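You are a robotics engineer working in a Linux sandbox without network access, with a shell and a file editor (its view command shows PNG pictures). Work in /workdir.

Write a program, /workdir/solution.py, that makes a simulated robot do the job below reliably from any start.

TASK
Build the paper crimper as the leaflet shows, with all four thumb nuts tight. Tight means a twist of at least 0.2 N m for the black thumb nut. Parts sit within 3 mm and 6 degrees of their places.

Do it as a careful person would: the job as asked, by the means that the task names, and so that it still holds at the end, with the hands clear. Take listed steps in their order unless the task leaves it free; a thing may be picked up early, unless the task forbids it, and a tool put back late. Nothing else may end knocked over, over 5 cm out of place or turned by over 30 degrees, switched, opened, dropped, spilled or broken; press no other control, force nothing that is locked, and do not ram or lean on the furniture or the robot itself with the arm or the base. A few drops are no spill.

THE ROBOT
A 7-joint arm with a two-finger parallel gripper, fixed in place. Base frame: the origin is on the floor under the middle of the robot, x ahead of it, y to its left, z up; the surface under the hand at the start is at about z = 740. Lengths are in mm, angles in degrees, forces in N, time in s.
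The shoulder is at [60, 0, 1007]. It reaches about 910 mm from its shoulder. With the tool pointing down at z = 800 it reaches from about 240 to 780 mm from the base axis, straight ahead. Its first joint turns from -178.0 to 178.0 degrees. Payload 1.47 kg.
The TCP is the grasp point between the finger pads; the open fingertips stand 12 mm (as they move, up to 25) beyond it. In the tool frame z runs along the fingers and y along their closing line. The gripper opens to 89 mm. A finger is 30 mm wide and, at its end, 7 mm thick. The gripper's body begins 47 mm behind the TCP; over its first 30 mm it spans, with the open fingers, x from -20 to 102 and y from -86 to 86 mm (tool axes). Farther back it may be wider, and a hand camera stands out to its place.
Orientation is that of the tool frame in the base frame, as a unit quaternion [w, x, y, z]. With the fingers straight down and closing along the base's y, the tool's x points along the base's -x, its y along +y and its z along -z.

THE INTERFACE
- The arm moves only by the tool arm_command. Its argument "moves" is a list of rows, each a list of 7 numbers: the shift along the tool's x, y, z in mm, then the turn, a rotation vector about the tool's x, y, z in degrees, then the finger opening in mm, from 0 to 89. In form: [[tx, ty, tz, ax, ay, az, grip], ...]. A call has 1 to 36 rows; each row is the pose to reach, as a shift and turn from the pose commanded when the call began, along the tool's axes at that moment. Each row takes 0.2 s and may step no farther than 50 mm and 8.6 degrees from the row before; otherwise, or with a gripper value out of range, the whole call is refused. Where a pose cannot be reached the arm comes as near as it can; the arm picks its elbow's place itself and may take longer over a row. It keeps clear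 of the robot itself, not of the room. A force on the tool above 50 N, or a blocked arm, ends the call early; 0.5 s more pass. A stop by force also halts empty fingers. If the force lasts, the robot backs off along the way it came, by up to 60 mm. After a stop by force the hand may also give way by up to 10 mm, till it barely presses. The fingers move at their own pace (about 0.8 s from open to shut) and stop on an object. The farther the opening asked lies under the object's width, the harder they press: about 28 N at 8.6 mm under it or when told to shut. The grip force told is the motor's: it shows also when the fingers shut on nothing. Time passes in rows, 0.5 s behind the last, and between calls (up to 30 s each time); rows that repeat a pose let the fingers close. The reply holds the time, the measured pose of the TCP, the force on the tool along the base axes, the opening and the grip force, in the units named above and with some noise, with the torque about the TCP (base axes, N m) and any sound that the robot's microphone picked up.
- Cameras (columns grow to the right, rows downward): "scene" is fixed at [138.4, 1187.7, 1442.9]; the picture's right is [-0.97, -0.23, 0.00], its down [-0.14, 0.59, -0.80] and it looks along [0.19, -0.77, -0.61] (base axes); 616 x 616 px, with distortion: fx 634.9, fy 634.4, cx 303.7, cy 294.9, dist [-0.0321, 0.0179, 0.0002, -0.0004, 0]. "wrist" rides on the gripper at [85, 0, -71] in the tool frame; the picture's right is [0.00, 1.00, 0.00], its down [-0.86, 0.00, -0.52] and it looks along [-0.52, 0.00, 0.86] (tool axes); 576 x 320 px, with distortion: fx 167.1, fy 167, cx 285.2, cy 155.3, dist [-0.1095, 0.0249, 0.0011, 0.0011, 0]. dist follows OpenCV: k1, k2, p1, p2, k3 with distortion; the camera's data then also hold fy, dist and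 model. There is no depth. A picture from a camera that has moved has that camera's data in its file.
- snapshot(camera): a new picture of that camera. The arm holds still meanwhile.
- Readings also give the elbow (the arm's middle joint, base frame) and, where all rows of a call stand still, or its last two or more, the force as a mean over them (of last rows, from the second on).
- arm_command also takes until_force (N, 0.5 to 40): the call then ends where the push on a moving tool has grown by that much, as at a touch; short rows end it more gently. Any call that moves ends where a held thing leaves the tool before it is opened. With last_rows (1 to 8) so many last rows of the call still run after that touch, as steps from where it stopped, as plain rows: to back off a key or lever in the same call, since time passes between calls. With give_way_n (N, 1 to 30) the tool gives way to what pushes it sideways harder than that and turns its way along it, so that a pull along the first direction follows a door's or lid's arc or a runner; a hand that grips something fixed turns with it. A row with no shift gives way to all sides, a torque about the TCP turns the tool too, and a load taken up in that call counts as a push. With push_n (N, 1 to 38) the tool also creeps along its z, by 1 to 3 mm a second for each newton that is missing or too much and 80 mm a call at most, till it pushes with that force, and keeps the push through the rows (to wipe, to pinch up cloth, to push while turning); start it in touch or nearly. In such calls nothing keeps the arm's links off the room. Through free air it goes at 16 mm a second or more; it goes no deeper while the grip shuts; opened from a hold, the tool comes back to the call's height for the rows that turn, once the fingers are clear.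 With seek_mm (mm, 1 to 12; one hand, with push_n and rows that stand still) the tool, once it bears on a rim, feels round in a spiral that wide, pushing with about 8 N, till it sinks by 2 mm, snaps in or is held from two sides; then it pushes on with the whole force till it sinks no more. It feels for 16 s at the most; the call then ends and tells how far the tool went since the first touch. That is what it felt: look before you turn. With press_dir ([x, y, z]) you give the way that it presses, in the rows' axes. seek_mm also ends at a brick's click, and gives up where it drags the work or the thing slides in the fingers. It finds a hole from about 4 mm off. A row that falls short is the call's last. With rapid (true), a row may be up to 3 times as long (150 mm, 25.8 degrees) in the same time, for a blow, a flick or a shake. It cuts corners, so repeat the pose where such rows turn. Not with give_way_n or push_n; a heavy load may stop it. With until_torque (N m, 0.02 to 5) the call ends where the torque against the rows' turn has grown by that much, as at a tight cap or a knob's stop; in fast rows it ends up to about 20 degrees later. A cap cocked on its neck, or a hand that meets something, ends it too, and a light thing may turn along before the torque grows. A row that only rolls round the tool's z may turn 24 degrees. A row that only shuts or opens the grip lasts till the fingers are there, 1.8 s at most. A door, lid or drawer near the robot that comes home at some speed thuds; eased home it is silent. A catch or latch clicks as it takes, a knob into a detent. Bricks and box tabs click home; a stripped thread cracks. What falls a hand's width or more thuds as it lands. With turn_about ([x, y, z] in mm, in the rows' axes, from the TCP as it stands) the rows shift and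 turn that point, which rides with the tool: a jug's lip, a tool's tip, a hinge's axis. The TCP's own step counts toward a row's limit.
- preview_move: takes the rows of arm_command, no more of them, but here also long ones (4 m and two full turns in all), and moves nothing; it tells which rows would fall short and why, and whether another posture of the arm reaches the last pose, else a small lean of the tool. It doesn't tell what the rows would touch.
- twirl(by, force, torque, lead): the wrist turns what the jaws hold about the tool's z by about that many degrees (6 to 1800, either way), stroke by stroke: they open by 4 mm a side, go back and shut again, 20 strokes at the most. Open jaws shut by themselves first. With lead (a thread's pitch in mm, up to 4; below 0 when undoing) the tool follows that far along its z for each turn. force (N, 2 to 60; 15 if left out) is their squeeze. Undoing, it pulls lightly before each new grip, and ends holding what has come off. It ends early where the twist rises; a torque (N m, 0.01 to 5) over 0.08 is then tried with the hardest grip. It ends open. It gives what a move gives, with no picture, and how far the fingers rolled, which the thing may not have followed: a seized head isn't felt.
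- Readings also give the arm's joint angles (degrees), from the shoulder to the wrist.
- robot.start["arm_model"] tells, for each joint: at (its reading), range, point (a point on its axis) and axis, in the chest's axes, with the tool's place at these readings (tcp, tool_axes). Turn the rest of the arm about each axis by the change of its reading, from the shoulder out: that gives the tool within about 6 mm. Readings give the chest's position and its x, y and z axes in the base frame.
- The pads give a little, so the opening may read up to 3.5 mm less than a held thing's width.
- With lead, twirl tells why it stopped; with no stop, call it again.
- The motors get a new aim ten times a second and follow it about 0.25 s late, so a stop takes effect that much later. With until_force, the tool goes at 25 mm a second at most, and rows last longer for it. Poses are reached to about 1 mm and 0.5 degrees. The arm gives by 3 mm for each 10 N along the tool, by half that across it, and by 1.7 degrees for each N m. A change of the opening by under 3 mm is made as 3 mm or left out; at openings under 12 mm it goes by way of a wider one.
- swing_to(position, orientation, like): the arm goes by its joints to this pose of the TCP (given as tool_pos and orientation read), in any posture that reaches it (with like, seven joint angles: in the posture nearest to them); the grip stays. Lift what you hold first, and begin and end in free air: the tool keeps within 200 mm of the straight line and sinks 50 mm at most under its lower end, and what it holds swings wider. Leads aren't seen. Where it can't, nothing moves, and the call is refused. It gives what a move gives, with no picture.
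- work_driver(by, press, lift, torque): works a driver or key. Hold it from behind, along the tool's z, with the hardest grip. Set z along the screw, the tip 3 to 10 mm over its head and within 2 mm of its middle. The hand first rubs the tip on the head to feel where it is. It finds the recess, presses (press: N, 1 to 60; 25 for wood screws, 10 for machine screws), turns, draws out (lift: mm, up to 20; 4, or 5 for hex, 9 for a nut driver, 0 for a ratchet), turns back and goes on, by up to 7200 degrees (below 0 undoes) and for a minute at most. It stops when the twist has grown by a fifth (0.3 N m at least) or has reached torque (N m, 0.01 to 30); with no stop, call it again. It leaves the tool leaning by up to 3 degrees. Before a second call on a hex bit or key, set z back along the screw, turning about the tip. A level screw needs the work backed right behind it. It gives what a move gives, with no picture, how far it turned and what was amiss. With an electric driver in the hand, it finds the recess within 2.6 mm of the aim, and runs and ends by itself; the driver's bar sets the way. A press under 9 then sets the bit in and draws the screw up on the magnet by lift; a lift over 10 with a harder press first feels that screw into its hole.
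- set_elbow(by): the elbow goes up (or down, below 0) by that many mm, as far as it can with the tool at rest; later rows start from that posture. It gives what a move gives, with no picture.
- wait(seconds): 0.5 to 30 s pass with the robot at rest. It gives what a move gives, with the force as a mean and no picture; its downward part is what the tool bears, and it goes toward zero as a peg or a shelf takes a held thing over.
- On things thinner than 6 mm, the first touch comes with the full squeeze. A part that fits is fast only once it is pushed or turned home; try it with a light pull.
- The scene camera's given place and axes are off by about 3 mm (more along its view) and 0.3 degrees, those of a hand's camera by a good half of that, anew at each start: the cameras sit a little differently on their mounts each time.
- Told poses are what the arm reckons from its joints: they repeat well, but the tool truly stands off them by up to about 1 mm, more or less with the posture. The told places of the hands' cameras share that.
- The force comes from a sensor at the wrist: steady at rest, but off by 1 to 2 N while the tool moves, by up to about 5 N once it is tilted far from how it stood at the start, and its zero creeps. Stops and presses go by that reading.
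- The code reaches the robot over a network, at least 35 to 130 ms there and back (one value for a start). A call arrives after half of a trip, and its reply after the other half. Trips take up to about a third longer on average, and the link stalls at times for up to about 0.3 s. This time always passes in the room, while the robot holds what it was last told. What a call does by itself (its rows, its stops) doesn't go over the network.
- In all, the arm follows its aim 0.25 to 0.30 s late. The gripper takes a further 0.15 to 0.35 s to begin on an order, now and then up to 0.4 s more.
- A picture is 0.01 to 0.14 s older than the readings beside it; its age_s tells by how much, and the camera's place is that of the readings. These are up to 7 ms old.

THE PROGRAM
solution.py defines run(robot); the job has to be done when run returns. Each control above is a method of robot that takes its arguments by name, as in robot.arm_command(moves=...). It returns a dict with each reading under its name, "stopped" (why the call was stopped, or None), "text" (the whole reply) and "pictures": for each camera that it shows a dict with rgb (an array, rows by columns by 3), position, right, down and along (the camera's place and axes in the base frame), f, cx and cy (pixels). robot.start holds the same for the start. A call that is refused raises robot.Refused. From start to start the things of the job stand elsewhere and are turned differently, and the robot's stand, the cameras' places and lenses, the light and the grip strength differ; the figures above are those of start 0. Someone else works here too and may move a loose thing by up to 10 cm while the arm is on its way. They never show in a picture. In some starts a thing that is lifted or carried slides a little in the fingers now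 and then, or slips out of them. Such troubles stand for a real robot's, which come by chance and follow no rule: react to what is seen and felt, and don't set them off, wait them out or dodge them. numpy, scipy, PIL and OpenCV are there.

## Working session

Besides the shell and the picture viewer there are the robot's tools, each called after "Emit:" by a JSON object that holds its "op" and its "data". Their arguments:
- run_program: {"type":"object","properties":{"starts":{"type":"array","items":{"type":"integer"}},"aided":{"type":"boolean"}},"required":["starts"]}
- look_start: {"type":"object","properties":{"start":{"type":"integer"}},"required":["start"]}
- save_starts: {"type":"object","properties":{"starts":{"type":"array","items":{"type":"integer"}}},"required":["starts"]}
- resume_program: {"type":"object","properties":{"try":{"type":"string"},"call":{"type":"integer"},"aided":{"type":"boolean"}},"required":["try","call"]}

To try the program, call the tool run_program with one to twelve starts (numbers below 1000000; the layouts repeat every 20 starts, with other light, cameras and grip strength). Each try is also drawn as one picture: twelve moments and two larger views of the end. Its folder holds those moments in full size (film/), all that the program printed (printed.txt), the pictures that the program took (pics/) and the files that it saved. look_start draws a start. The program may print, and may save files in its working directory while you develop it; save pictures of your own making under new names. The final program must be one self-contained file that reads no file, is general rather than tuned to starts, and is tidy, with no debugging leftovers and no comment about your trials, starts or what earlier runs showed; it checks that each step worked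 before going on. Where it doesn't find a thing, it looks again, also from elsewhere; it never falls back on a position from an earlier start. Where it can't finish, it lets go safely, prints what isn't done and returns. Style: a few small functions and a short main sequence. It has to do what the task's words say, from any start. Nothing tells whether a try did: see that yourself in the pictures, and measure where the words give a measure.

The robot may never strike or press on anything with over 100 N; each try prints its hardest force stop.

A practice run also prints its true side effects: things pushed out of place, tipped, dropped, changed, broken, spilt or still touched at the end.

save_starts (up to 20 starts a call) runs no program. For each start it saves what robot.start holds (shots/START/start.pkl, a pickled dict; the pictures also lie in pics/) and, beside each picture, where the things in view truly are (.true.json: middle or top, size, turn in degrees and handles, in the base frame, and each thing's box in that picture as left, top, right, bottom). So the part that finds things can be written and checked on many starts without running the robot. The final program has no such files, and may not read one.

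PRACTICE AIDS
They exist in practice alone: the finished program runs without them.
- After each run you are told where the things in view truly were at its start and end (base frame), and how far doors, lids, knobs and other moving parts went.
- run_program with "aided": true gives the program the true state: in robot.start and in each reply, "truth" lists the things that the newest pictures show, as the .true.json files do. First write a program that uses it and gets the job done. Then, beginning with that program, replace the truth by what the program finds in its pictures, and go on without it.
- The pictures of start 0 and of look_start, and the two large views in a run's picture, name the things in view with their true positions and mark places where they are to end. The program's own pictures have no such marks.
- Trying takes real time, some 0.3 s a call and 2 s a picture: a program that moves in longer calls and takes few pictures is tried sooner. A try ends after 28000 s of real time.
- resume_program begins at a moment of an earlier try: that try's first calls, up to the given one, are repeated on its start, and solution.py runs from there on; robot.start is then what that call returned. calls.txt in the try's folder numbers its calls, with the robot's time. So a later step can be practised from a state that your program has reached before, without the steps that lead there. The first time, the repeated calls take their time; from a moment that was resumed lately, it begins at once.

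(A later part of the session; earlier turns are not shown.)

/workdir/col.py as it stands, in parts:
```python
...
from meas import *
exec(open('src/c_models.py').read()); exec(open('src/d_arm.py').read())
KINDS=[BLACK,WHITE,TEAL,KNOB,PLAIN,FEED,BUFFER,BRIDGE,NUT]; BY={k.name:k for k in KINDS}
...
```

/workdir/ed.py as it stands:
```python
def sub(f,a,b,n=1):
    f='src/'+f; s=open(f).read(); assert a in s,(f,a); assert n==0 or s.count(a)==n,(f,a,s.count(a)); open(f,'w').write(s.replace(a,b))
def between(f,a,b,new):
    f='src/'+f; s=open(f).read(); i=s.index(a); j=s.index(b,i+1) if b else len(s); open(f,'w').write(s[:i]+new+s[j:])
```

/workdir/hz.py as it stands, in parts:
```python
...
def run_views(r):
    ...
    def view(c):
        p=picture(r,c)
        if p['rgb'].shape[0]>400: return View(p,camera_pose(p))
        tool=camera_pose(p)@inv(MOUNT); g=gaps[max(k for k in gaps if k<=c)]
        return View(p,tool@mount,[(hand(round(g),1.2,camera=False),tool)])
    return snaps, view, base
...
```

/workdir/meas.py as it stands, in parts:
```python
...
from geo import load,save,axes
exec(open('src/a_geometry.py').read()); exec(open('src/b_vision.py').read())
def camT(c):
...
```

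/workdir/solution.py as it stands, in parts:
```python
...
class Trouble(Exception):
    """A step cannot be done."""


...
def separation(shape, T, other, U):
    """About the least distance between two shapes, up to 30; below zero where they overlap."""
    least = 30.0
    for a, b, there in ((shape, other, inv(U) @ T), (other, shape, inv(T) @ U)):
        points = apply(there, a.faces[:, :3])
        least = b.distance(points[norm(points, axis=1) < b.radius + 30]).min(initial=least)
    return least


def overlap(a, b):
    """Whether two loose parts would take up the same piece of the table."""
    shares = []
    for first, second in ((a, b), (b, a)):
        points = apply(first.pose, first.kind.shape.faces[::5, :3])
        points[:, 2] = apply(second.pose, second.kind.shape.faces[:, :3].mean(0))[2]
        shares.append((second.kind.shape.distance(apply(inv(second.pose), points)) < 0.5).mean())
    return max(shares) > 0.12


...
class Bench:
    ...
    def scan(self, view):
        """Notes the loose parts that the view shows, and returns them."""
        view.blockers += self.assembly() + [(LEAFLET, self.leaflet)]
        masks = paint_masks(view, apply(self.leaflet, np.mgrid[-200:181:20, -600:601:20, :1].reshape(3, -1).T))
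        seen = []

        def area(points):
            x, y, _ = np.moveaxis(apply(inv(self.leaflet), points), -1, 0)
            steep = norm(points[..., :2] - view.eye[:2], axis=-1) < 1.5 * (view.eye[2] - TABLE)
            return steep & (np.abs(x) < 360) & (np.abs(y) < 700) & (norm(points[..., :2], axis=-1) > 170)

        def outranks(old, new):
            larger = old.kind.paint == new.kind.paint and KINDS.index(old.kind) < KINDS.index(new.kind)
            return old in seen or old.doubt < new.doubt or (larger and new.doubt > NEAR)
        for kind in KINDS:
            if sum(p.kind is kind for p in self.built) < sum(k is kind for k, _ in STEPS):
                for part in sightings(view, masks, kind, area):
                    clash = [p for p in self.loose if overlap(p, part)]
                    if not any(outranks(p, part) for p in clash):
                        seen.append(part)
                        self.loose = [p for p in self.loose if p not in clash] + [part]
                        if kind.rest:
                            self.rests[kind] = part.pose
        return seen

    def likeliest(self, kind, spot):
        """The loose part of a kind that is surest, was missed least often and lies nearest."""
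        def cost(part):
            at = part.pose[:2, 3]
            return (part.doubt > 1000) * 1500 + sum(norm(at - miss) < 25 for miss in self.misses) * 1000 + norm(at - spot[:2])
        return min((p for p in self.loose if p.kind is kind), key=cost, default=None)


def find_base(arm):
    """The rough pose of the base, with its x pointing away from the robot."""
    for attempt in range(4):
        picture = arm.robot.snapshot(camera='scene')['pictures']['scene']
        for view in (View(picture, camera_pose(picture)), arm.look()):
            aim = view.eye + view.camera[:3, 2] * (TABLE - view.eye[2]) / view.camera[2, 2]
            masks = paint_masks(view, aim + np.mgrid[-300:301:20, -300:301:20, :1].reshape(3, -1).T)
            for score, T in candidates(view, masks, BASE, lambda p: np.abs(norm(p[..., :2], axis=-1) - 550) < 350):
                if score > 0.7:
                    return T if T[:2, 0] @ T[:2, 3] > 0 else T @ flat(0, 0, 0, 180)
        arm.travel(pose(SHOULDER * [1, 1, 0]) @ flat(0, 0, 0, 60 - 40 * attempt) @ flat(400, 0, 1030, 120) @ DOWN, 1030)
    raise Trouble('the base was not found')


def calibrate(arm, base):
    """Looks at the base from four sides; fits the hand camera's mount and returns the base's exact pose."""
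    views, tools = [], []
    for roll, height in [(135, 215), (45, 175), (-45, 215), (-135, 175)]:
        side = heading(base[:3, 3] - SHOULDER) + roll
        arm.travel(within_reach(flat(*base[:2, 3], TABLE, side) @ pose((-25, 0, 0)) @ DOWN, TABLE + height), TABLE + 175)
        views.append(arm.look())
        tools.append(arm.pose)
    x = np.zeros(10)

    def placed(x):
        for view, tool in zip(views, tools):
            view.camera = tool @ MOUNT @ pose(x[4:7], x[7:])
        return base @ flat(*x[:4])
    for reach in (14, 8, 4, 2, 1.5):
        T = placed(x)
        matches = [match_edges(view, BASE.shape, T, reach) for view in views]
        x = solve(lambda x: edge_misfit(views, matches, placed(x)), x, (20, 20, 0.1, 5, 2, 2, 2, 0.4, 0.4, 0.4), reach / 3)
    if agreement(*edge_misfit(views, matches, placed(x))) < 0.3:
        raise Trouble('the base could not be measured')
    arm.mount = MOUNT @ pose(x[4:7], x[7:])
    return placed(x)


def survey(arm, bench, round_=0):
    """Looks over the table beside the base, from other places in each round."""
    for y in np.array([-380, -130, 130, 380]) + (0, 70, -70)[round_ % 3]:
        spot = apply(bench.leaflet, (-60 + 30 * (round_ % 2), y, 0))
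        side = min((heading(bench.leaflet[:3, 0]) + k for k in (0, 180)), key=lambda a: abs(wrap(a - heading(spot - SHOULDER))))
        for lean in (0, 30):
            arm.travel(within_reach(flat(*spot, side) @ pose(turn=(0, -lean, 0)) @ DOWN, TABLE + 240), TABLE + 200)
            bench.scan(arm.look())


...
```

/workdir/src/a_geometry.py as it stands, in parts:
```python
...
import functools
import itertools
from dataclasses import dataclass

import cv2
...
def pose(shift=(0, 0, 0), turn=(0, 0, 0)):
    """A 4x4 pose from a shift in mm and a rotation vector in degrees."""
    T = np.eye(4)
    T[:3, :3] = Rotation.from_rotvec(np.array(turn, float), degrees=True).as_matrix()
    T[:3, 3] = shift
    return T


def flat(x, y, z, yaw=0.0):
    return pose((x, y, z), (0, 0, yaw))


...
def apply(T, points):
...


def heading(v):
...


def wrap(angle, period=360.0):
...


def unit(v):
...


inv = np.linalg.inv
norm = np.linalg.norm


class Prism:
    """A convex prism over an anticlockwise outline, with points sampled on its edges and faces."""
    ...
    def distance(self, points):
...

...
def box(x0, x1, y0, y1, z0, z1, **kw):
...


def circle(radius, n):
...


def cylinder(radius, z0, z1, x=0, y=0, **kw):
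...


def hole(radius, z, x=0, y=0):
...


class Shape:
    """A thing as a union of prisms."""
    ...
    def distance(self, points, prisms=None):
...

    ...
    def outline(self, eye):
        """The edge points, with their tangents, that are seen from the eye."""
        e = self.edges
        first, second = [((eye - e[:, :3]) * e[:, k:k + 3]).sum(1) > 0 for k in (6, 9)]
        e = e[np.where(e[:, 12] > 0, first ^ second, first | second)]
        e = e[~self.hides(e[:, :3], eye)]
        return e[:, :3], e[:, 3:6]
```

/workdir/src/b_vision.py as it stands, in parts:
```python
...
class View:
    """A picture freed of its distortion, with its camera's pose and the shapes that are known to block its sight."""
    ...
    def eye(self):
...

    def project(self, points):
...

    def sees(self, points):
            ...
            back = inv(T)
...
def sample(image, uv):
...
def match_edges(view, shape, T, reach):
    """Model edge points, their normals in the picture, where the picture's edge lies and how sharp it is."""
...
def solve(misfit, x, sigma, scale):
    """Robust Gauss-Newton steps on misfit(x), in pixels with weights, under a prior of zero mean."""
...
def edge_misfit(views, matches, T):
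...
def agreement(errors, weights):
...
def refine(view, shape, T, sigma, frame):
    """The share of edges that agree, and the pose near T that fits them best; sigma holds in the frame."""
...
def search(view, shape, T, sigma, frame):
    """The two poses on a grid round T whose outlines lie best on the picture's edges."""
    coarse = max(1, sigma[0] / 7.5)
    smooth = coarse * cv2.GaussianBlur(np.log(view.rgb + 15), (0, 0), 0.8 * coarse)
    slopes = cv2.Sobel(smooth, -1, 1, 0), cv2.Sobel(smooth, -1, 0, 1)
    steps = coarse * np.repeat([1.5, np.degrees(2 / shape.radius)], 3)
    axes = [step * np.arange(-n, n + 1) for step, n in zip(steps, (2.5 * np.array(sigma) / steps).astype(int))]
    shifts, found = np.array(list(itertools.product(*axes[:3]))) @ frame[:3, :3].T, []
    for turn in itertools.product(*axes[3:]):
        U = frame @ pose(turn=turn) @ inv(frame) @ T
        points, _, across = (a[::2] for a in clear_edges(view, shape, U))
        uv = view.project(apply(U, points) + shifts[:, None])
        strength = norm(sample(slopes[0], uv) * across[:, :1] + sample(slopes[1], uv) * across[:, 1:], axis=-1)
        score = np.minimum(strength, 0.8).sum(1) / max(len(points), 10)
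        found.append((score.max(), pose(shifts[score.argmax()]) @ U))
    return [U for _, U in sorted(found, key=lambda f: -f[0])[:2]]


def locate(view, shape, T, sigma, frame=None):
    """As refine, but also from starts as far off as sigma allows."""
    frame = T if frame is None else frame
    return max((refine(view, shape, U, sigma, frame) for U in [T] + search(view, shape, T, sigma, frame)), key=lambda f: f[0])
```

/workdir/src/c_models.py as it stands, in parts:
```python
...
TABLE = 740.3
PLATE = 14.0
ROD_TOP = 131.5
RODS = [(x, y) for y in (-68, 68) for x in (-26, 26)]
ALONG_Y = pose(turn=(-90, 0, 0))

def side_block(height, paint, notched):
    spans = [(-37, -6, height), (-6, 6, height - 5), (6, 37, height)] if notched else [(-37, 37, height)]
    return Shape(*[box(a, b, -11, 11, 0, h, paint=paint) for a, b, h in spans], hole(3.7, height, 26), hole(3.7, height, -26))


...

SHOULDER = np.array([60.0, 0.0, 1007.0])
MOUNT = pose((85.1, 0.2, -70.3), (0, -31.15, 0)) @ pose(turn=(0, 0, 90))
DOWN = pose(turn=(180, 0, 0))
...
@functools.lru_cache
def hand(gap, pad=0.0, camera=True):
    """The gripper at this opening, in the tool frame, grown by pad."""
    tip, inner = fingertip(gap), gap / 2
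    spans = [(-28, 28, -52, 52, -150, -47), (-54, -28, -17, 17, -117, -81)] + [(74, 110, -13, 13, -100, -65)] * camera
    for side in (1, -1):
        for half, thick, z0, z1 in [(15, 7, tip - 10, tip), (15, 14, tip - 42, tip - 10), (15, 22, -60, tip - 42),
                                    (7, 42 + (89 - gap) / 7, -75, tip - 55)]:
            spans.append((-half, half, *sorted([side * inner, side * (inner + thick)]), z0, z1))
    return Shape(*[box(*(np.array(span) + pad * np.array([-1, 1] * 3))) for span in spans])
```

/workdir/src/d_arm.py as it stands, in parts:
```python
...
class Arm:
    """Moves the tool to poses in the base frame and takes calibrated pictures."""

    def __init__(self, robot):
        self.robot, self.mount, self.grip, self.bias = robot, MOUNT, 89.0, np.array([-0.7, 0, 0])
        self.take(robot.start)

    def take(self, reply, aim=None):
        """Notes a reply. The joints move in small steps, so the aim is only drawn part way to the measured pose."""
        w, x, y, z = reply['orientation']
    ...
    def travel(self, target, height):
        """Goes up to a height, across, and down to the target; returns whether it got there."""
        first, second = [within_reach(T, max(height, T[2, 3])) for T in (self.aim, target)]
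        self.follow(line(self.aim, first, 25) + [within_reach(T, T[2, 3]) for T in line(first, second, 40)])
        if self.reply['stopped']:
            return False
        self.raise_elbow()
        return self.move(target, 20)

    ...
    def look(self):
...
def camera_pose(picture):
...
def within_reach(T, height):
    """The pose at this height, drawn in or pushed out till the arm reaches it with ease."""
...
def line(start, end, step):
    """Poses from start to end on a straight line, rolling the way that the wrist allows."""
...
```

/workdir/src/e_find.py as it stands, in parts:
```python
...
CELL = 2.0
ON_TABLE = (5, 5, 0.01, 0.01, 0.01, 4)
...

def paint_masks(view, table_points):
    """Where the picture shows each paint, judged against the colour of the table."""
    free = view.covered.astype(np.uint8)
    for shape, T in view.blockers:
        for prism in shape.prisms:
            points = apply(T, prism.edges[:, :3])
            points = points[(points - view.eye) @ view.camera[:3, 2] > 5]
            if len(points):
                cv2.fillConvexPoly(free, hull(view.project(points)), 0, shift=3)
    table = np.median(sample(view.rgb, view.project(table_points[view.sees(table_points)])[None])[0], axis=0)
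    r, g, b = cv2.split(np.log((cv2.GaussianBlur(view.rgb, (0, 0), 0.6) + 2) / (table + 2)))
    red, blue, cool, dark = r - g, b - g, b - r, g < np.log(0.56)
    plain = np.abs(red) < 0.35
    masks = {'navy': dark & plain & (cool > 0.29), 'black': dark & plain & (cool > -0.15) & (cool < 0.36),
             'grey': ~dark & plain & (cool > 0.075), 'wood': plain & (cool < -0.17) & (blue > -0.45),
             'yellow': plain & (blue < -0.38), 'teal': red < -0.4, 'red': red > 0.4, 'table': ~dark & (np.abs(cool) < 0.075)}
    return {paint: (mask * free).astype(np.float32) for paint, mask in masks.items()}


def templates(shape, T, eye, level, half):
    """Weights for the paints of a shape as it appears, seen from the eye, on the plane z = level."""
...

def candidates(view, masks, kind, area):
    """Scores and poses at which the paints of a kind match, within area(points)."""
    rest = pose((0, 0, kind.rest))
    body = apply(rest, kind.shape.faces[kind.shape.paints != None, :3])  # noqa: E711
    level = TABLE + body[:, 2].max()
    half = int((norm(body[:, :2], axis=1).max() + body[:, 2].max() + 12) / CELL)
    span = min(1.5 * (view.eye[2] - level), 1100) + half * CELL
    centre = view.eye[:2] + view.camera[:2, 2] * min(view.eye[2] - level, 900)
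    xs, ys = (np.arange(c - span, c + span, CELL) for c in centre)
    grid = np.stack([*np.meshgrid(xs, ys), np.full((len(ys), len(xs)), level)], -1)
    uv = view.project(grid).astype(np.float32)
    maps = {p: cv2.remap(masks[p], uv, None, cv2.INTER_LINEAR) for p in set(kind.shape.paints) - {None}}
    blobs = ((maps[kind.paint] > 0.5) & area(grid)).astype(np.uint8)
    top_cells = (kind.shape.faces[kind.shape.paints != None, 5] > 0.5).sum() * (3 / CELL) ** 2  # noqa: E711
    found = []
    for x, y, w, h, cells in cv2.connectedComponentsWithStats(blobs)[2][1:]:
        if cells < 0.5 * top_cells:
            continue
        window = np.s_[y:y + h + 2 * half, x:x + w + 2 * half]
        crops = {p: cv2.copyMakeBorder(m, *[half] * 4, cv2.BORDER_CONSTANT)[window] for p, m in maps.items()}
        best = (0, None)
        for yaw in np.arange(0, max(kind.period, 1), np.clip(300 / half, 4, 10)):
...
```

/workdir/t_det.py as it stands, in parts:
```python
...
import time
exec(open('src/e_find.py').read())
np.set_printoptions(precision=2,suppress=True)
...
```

```bash
cd /workdir && cp -r src src_017
python3 - <<'E'
from ed import *
between('c_models.py','def side_block','SHOULDER =','''def side_block(height, paint, notch_below, notch_above):
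    spans = [(-37, -6, 0, height), (-6, 6, notch_below, height - notch_above), (6, 37, 0, height)]
    return Shape(*[box(x0, x1, -11, 11, z0, z1, paint=paint) for x0, x1, z0, z1 in spans],
                 *[hole(3.7, z, x) for z in (-0.14, height) for x in (-26, 26)])


def roller(*knob):
    return Shape(cylinder(15, -55, 55, place=ALONG_Y, paint='grey'), cylinder(5, -82, 82, place=ALONG_Y), *knob)


@dataclass(frozen=True, eq=False)
class Kind:
    """A kind of part: its widths across y and x, how high the fingertips take it, the turn about z after
    which it looks the same (0 if it is round), and the turns in which it may come to lie when it falls."""
    name: str
    shape: Shape
    widths: tuple
    tip: float
    period: float
    tumbles: tuple = ()

    @property
    def paint(self):
        return self.shape.prisms[0].paint

    @property
    def lies(self):
        """Its poses over the table; the first is the one in which it is laid out."""
        if self in ROLLERS:
            return [pose((0, 0, height)) for height in (25, 16, 33)]
        return [np.eye(4)] + [lying(self.shape, pose(turn=turn)) for turn in self.tumbles]


def lying(shape, turned):
    """The pose in which a shape, so turned, lies on the plane z = 0 with its middle over the origin."""
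    points = apply(turned, shape.edges[:, :3])
    return pose(-(points.min(0) + points.max(0) * [1, 1, 0]) / [2, 2, 1]) @ turned


SIDE, END, OVER = (90, 0, 0), (0, 90, 0), (180, 0, 0)
BLACK = Kind('black side block', side_block(26, 'black', 0, 5), (22, 74), 17, 180, (SIDE, END, OVER))
WHITE = Kind('white side block', side_block(31, 'grey', 5, 5), (22, 74), 22, 180, (SIDE, END))
TEAL = Kind('teal side block', side_block(28, 'teal', 5, 0), (22, 74), 19, 180, (SIDE, END, OVER))
KNOB = Kind('knob roller', roller(cylinder(18.6, -103, -89, place=ALONG_Y, paint='red')), (None, 30), -8, 360)
PLAIN = Kind('plain roller', roller(), (None, 30), -8, 180)
FEED = Kind('feed block', Shape(box(-35, 35, -22, 22, 0, 40, paint='wood'), box(-35, 35, 22, 26, 0, 45, paint='wood'),
                                box(-35, 35, -26, -22, 0, 45, paint='wood')), (52, 70), 22, 180, (SIDE, END, OVER))
BUFFER = Kind('yellow buffer', Shape(cylinder(9, 0, 14, paint='yellow'), hole(3.6, 14), hole(3.6, -0.14)), (18, 18), 3, 0, (SIDE,))
BRIDGE = Kind('crimper bridge', Shape(box(-13, 13, -57, 57, 0, 8, paint='grey'), box(-37, 37, 57, 79, 0, 9, paint='grey'),
                                      box(-37, 37, -79, -57, 0, 9, paint='grey'), *[hole(3.9, 9, *rod) for rod in RODS]),
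              (None, 26), 2, 180)
NUT = Kind('black thumb nut', Shape(cylinder(12.25, 4, 15, paint='black'), cylinder(7, 0, 4), hole(3, 15), hole(3, -0.14)),
           (24.5, 24.5), 4, 0, (SIDE, OVER))
BASE = Kind('base', Shape(box(-95, 95, -110, 110, 0, 11.6, paint='navy'), *[cylinder(2.9, 11.6, ROD_TOP - 1, *rod) for rod in RODS]),
            (), 0, 180)
KINDS = [BRIDGE, KNOB, PLAIN, FEED, WHITE, TEAL, BLACK, NUT, BUFFER]
ROLLERS = (KNOB, PLAIN)

REST = Shape(box(-17, 17, -76, 76, -25, -20), box(-17, 17, 62, 76, -20, 2), box(-17, 17, -76, -62, -20, 2))
LEAFLET = Shape(Prism([(0, -3), (265, 180), (0, 250)], -215, 215, place=pose(turn=-120 * unit(np.ones(3)))))
STEPS = ([(BLACK, (0, y, PLATE)) for y in (-68, 68)] + [(KNOB, (0, 0, PLATE + 26))] +
         [(WHITE, (0, y, PLATE + 26)) for y in (-68, 68)] + [(PLAIN, (0, 0, PLATE + 57))] +
         [(TEAL, (0, y, PLATE + 57)) for y in (-68, 68)] + [(FEED, (x, 0, PLATE)) for x in (55, -55)] +
         [(BUFFER, (*rod, PLATE + 85)) for rod in RODS] + [(BRIDGE, (0, 0, PLATE + 99))] +
         [(NUT, (*rod, PLATE + 108)) for rod in RODS])

''')
sub('c_models.py',"spans = [(-28, 28, -52, 52, -150, -47), (-54, -28, -17, 17, -117, -81)] + [(74, 110, -13, 13, -100, -65)] * camera",
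"spans = [(-28, 28, -52, 52, -150, -47), (-54, -28, -17, 17, -117, -81)]\n    spans += [(74, 110, -13, 13, -100, -65), (-55, 55, -55, 55, -300, -150)] * whole")
sub('c_models.py',"def hand(gap, pad=0.0, camera=True):\n    \"\"\"The gripper at this opening, in the tool frame, grown by pad.\"\"\"","def hand(gap, pad=0.0, whole=True):\n    \"\"\"The gripper at this opening, in the tool frame, grown by pad; the whole includes the camera and the wrist.\"\"\"")
sub('d_arm.py','camera=False','whole=False')

between('e_find.py','def candidates','    half = int(','''def candidates(view, masks, kind, lie, area):
    """Scores and places on the table, within area(points), at which the paints match a kind that lies so."""
    painted = kind.shape.faces[kind.shape.paints != None]  # noqa: E711
    body = apply(lie, painted[:, :3])
    level = TABLE + body[:, 2].max()
''')
between('e_find.py','    top_cells =',None,'''    top_cells = (painted[:, 3:] @ lie[2, :3] > 0.5).sum() * (3 / CELL) ** 2
    yaws = np.arange(0, max(kind.period, 1) if abs(lie[2, 2]) > 0.5 else 360, np.clip(300 / half, 4, 10))
    found = []
    for x, y, w, h, cells in cv2.connectedComponentsWithStats(blobs)[2][1:]:
        if cells < 0.5 * top_cells:
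            continue
        window = np.s_[y:y + h + 2 * half, x:x + w + 2 * half]
        crops = {p: cv2.copyMakeBorder(m, *[half] * 4, cv2.BORDER_CONSTANT)[window] for p, m in maps.items()}
        matches = []
        for yaw in yaws:
            T = flat(xs[x + w // 2], ys[y + h // 2], TABLE, yaw) @ lie
            score = sum(cv2.matchTemplate(crops[p], weights, cv2.TM_CCORR)
                        for p, weights in templates(kind.shape, T, view.eye, level, half).items())
            i, j = np.unravel_index(score.argmax(), score.shape)
            matches.append((score[i, j], flat(xs[x + j], ys[y + i], TABLE, yaw)))
        found.append(max(matches, key=first))
    return sorted(found, key=first, reverse=True)
''')
sub('a_geometry.py','import itertools\n','import itertools\nimport operator\n')
sub('a_geometry.py','norm = np.linalg.norm\n','norm = np.linalg.norm\nfirst = operator.itemgetter(0)\n')
sub('b_vision.py','sorted(found, key=lambda f: -f[0])[:2]','sorted(found, key=first, reverse=True)[:2]')
sub('b_vision.py','key=lambda f: f[0])','key=first)')
sub('a_geometry.py',"        first, second = [((eye","        one, other = [((eye")
sub('a_geometry.py',"first ^ second, first | second","one ^ other, one | other")
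sub('d_arm.py',"first, second = [within_reach","start, end = [within_reach")
sub('d_arm.py',"line(self.aim, first, 25) + [within_reach(T, T[2, 3]) for T in line(first, second, 40)]","line(self.aim, start, 25) + [within_reach(T, T[2, 3]) for T in line(start, end, 40)]")
E
cat > src/f_bench.py <<'E'
# ---------------------------------------------------------------- what is known of the bench

NEAR = 300.0
UNSURE = 1000.0


class Trouble(Exception):
    """A step cannot be done."""


@dataclass(eq=False)
class Part:
    """A part with its pose, the way it lies, and a doubt that grows with the distance it was seen from."""
    kind: Kind
    pose: np.ndarray
    lie: np.ndarray = None
    doubt: float = NEAR


def separation(shape, T, other, U):
    """About the least distance between two shapes, up to 30; below zero where they overlap."""
    least = 30.0
    for a, b, there in ((shape, other, inv(U) @ T), (other, shape, inv(T) @ U)):
        points = apply(there, a.faces[:, :3])
        least = b.distance(points[norm(points, axis=1) < b.radius + 30]).min(initial=least)
    return least


def overlap(a, b):
    """Whether two loose parts would take up the same piece of the table."""
    shares = []
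    for one, other in ((a, b), (b, a)):
        points = apply(one.pose, one.kind.shape.faces[::5, :3])
        points[:, 2] = apply(other.pose, other.kind.shape.faces[:, :3].mean(0))[2]
        shares.append((other.kind.shape.distance(apply(inv(other.pose), points)) < 0.5).mean())
    return max(shares) > 0.12


def measure(view, part, fallen):
    """The quality of fit and the part as this view shows it; a fallen part may lean on something."""
    shape, ground = part.kind.shape, part.pose @ inv(part.lie)
    quality, T = locate(view, shape, part.pose, ON_TABLE, ground)
    if fallen:
        sigma = (2, 2, 3, 4, 0.01, 2) if part.kind in ROLLERS else (2, 2, 3, 6, 6, 2)
        leaning = refine(view, shape, refine(view, shape, T, sigma, ground)[1], sigma, ground)
        quality, T = max((quality, T), (leaning[0] - 0.1, leaning[1]), key=first)
    return quality, Part(part.kind, T, part.lie, max(norm(T[:3, 3] - view.eye), NEAR))


def sightings(view, masks, kind, area, fallen):
    """The parts of a kind that the view shows on the table, the best fitting first."""
    shape, found = kind.shape, []
    for lie in kind.lies if fallen else kind.lies[:1]:
        tops = apply(lie, shape.faces[shape.faces[:, 3:] @ lie[2, :3] > 0.5, :3]) * [1.2, 1.1, 1]
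        for score, ground in candidates(view, masks, kind, lie, area):
            round_it = view.project(apply(ground, circle(shape.radius + 12, 24)))
            if (score < (0.66 if fallen or kind in ROLLERS else 0.78) or view.sees(apply(ground, tops)).mean() < 0.92 or
                    sample(masks['table'], round_it[None]).mean() < 0.35):
                continue
            quality, part = measure(view, Part(kind, ground @ lie, lie), fallen)
            if quality > 0.5:
                found.append((quality, part))
            elif part.doubt > NEAR:
                found.append((quality, Part(kind, ground @ lie, lie, part.doubt + UNSURE)))
    return [part for _, part in sorted(found, key=first, reverse=True)]


class Bench:
    """The base, the parts built onto it (in its frame), and the loose things as last seen."""

    def __init__(self, base, leaflet):
        self.base, self.table, self.leaflet = base, base, leaflet
        self.built, self.loose, self.rests, self.misses, self.fallen = [], [], {}, [], set()

    def assembly(self):
        return [(BASE.shape, self.base)] + [(p.kind.shape, self.base @ p.pose) for p in self.built]

    def obstacles(self, near, but=None):
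        loose = [(REST, T) for T in self.rests.values()] + [(p.kind.shape, p.pose) for p in self.loose if p is not but]
        return [(s, T) for s, T in self.assembly() + [(LEAFLET, self.leaflet)] + loose
                if norm((T - near)[:2, 3]) < s.radius + 250]

    def scan(self, view):
        """Notes the loose parts that the view shows, and returns them."""
        view.blockers += self.assembly() + [(LEAFLET, self.leaflet)]
        masks, seen = paint_masks(view, self.table), []

        def area(points):
            x, y, _ = np.moveaxis(apply(inv(self.table), points), -1, 0)
            steep = norm(points[..., :2] - view.eye[:2], axis=-1) < 1.5 * (view.eye[2] - TABLE)
            return steep & (np.abs(x - 50) < 350) & (np.abs(y) < 700) & (norm(points[..., :2], axis=-1) > 170)

        def outranks(old, new):
            larger = old.kind.paint == new.kind.paint and KINDS.index(old.kind) < KINDS.index(new.kind)
            return old in seen or old.doubt < new.doubt or (larger and new.doubt > NEAR)
        for kind in KINDS:
            if any(k is kind for k, _ in STEPS[len(self.built):]):
                for part in sightings(view, masks, kind, area, kind in self.fallen):
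                    clash = [p for p in self.loose if overlap(p, part)]
                    if not any(outranks(p, part) for p in clash):
                        seen.append(part)
                        self.loose = [p for p in self.loose if p not in clash] + [part]
                        if kind in ROLLERS and kind not in self.fallen and part.doubt < UNSURE:
                            self.rests[kind] = part.pose
        return seen

    def forget(self, part):
        self.loose = [p for p in self.loose if p is not part]

    def likeliest(self, kind, spot):
        """The loose part of a kind that is surest, was missed least often and lies nearest."""
        def cost(part):
            at = part.pose[:2, 3]
            return (part.doubt > UNSURE) * 1500 + sum(norm(at - miss) < 25 for miss in self.misses) * 1000 + norm(at - spot[:2])
        return min((p for p in self.loose if p.kind is kind), key=cost, default=None)


def find_base(arm):
    """The rough pose of the base, with its x pointing away from the robot."""
    for attempt in range(4):
        picture = arm.robot.snapshot(camera='scene')['pictures']['scene']
        for view in (View(picture, camera_pose(picture)), arm.look()):
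            middle = view.eye + view.camera[:3, 2] * (TABLE - view.eye[2]) / view.camera[2, 2]
            masks = paint_masks(view, pose(middle))
            for score, T in candidates(view, masks, BASE, np.eye(4), lambda p: np.abs(norm(p[..., :2], axis=-1) - 550) < 350):
                if score > 0.7:
                    return T if T[:2, 0] @ T[:2, 3] > 0 else T @ flat(0, 0, 0, 180)
        arm.travel(pose(SHOULDER * [1, 1, 0]) @ flat(0, 0, 0, 60 - 40 * attempt) @ flat(400, 0, 1030, 120) @ DOWN, 1030)
    raise Trouble('the base was not found')


def calibrate(arm, base):
    """Looks at the base from four sides and fits the hand camera's mount; returns the base's exact pose and the views."""
    views, tools = [], []
    for roll, height in [(135, 215), (45, 175), (-45, 215), (-135, 175)]:
        side = heading(base[:3, 3] - SHOULDER) + roll
        arm.travel(within_reach(flat(*base[:2, 3], TABLE, side) @ pose((-25, 0, 0)) @ DOWN, TABLE + height), TABLE + 175)
        views.append(arm.look())
        tools.append(arm.pose)
    x = np.zeros(10)

    def placed(x):
        for view, tool in zip(views, tools):
            view.camera = tool @ MOUNT @ pose(x[4:7], x[7:])
        return base @ flat(*x[:4])
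    for reach in (14, 8, 4, 2, 1.5):
        T = placed(x)
        matches = [match_edges(view, BASE.shape, T, reach) for view in views]
        x = solve(lambda x: edge_misfit(views, matches, placed(x)), x, (20, 20, 0.1, 5, 2, 2, 2, 0.4, 0.4, 0.4), reach / 3)
    if agreement(*edge_misfit(views, matches, placed(x))) < 0.3:
        raise Trouble('the base could not be measured')
    arm.mount = MOUNT @ pose(x[4:7], x[7:])
    return placed(x), views


def find_leaflet(base, views):
    """The pose of the leaflet behind the base: bare table shows just outside its foot and sides, and none inside."""
    foot, sides = [(0, y, 8) for y in range(-200, 201, 20)], [(0, y, z) for y in (-203, 203) for z in range(15, 90, 10)]
    leaning = pose(turn=(0, 35, 0))
    inside = apply(leaning, foot + sides)
    outside = np.vstack([np.multiply(foot, (1, 1.07, 0)) - (9, 0, 0), apply(leaning, np.multiply(sides, (1, 1.07, 1)))])
    shifts = np.mgrid[120:270:3, -150:151:5, :1].reshape(3, -1).T
    tables, found = [paint_masks(view, base)['table'] for view in views], []
    for yaw in np.arange(-18, 19, 1.5):
        score = sum(sign * sample(table, view.project(apply(base, apply(flat(0, 0, 0, yaw), points) + shifts[:, None]))).mean(1)
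                    for view, table in zip(views, tables) for sign, points in ((1, outside), (-1, inside)))
        found.append((score.max(), base @ flat(*shifts[score.argmax()], yaw)))
    return max(found, key=first)[1]


def survey(arm, bench, round_=0):
    """Looks over the table beside the base, from other places in each round."""
    arm.grip = 89
    for y in np.array([-380, -130, 130, 380]) + (0, 70, -70)[round_ % 3]:
        spot = apply(bench.table, (-60 + 30 * (round_ % 2), y, 0))
        side = min((heading(bench.table[:3, 0]) + k for k in (0, 180)), key=lambda a: abs(wrap(a - heading(spot - SHOULDER))))
        for lean in (0, 30):
            arm.travel(within_reach(flat(*spot, side) @ pose(turn=(0, -lean, 0)) @ DOWN, TABLE + 240), TABLE + 200)
            bench.scan(arm.look())


E
python3 - <<'E'
from ed import *
sub('e_find.py','''def paint_masks(view, table_points):
    """Where the picture shows each paint, judged against the colour of the table."""''','''def paint_masks(view, table):
    """Where the picture shows each paint, judged against the colour of the table round a pose on it."""''')
sub('e_find.py','''    table = np.median(sample(view.rgb, view.project(table_points[view.sees(table_points)])[None])[0], axis=0)
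''','''    spots = apply(table, np.mgrid[-200:181:20, -600:601:20, :1].reshape(3, -1).T)
    colour = np.median(sample(view.rgb, view.project(spots[view.sees(spots)])[None])[0], axis=0)
''')
sub('e_find.py','(table + 2)','(colour + 2)')
E
sed -i 's/camera=False/whole=False/' hz.py t_loc.py
```

```text
(no output)
```

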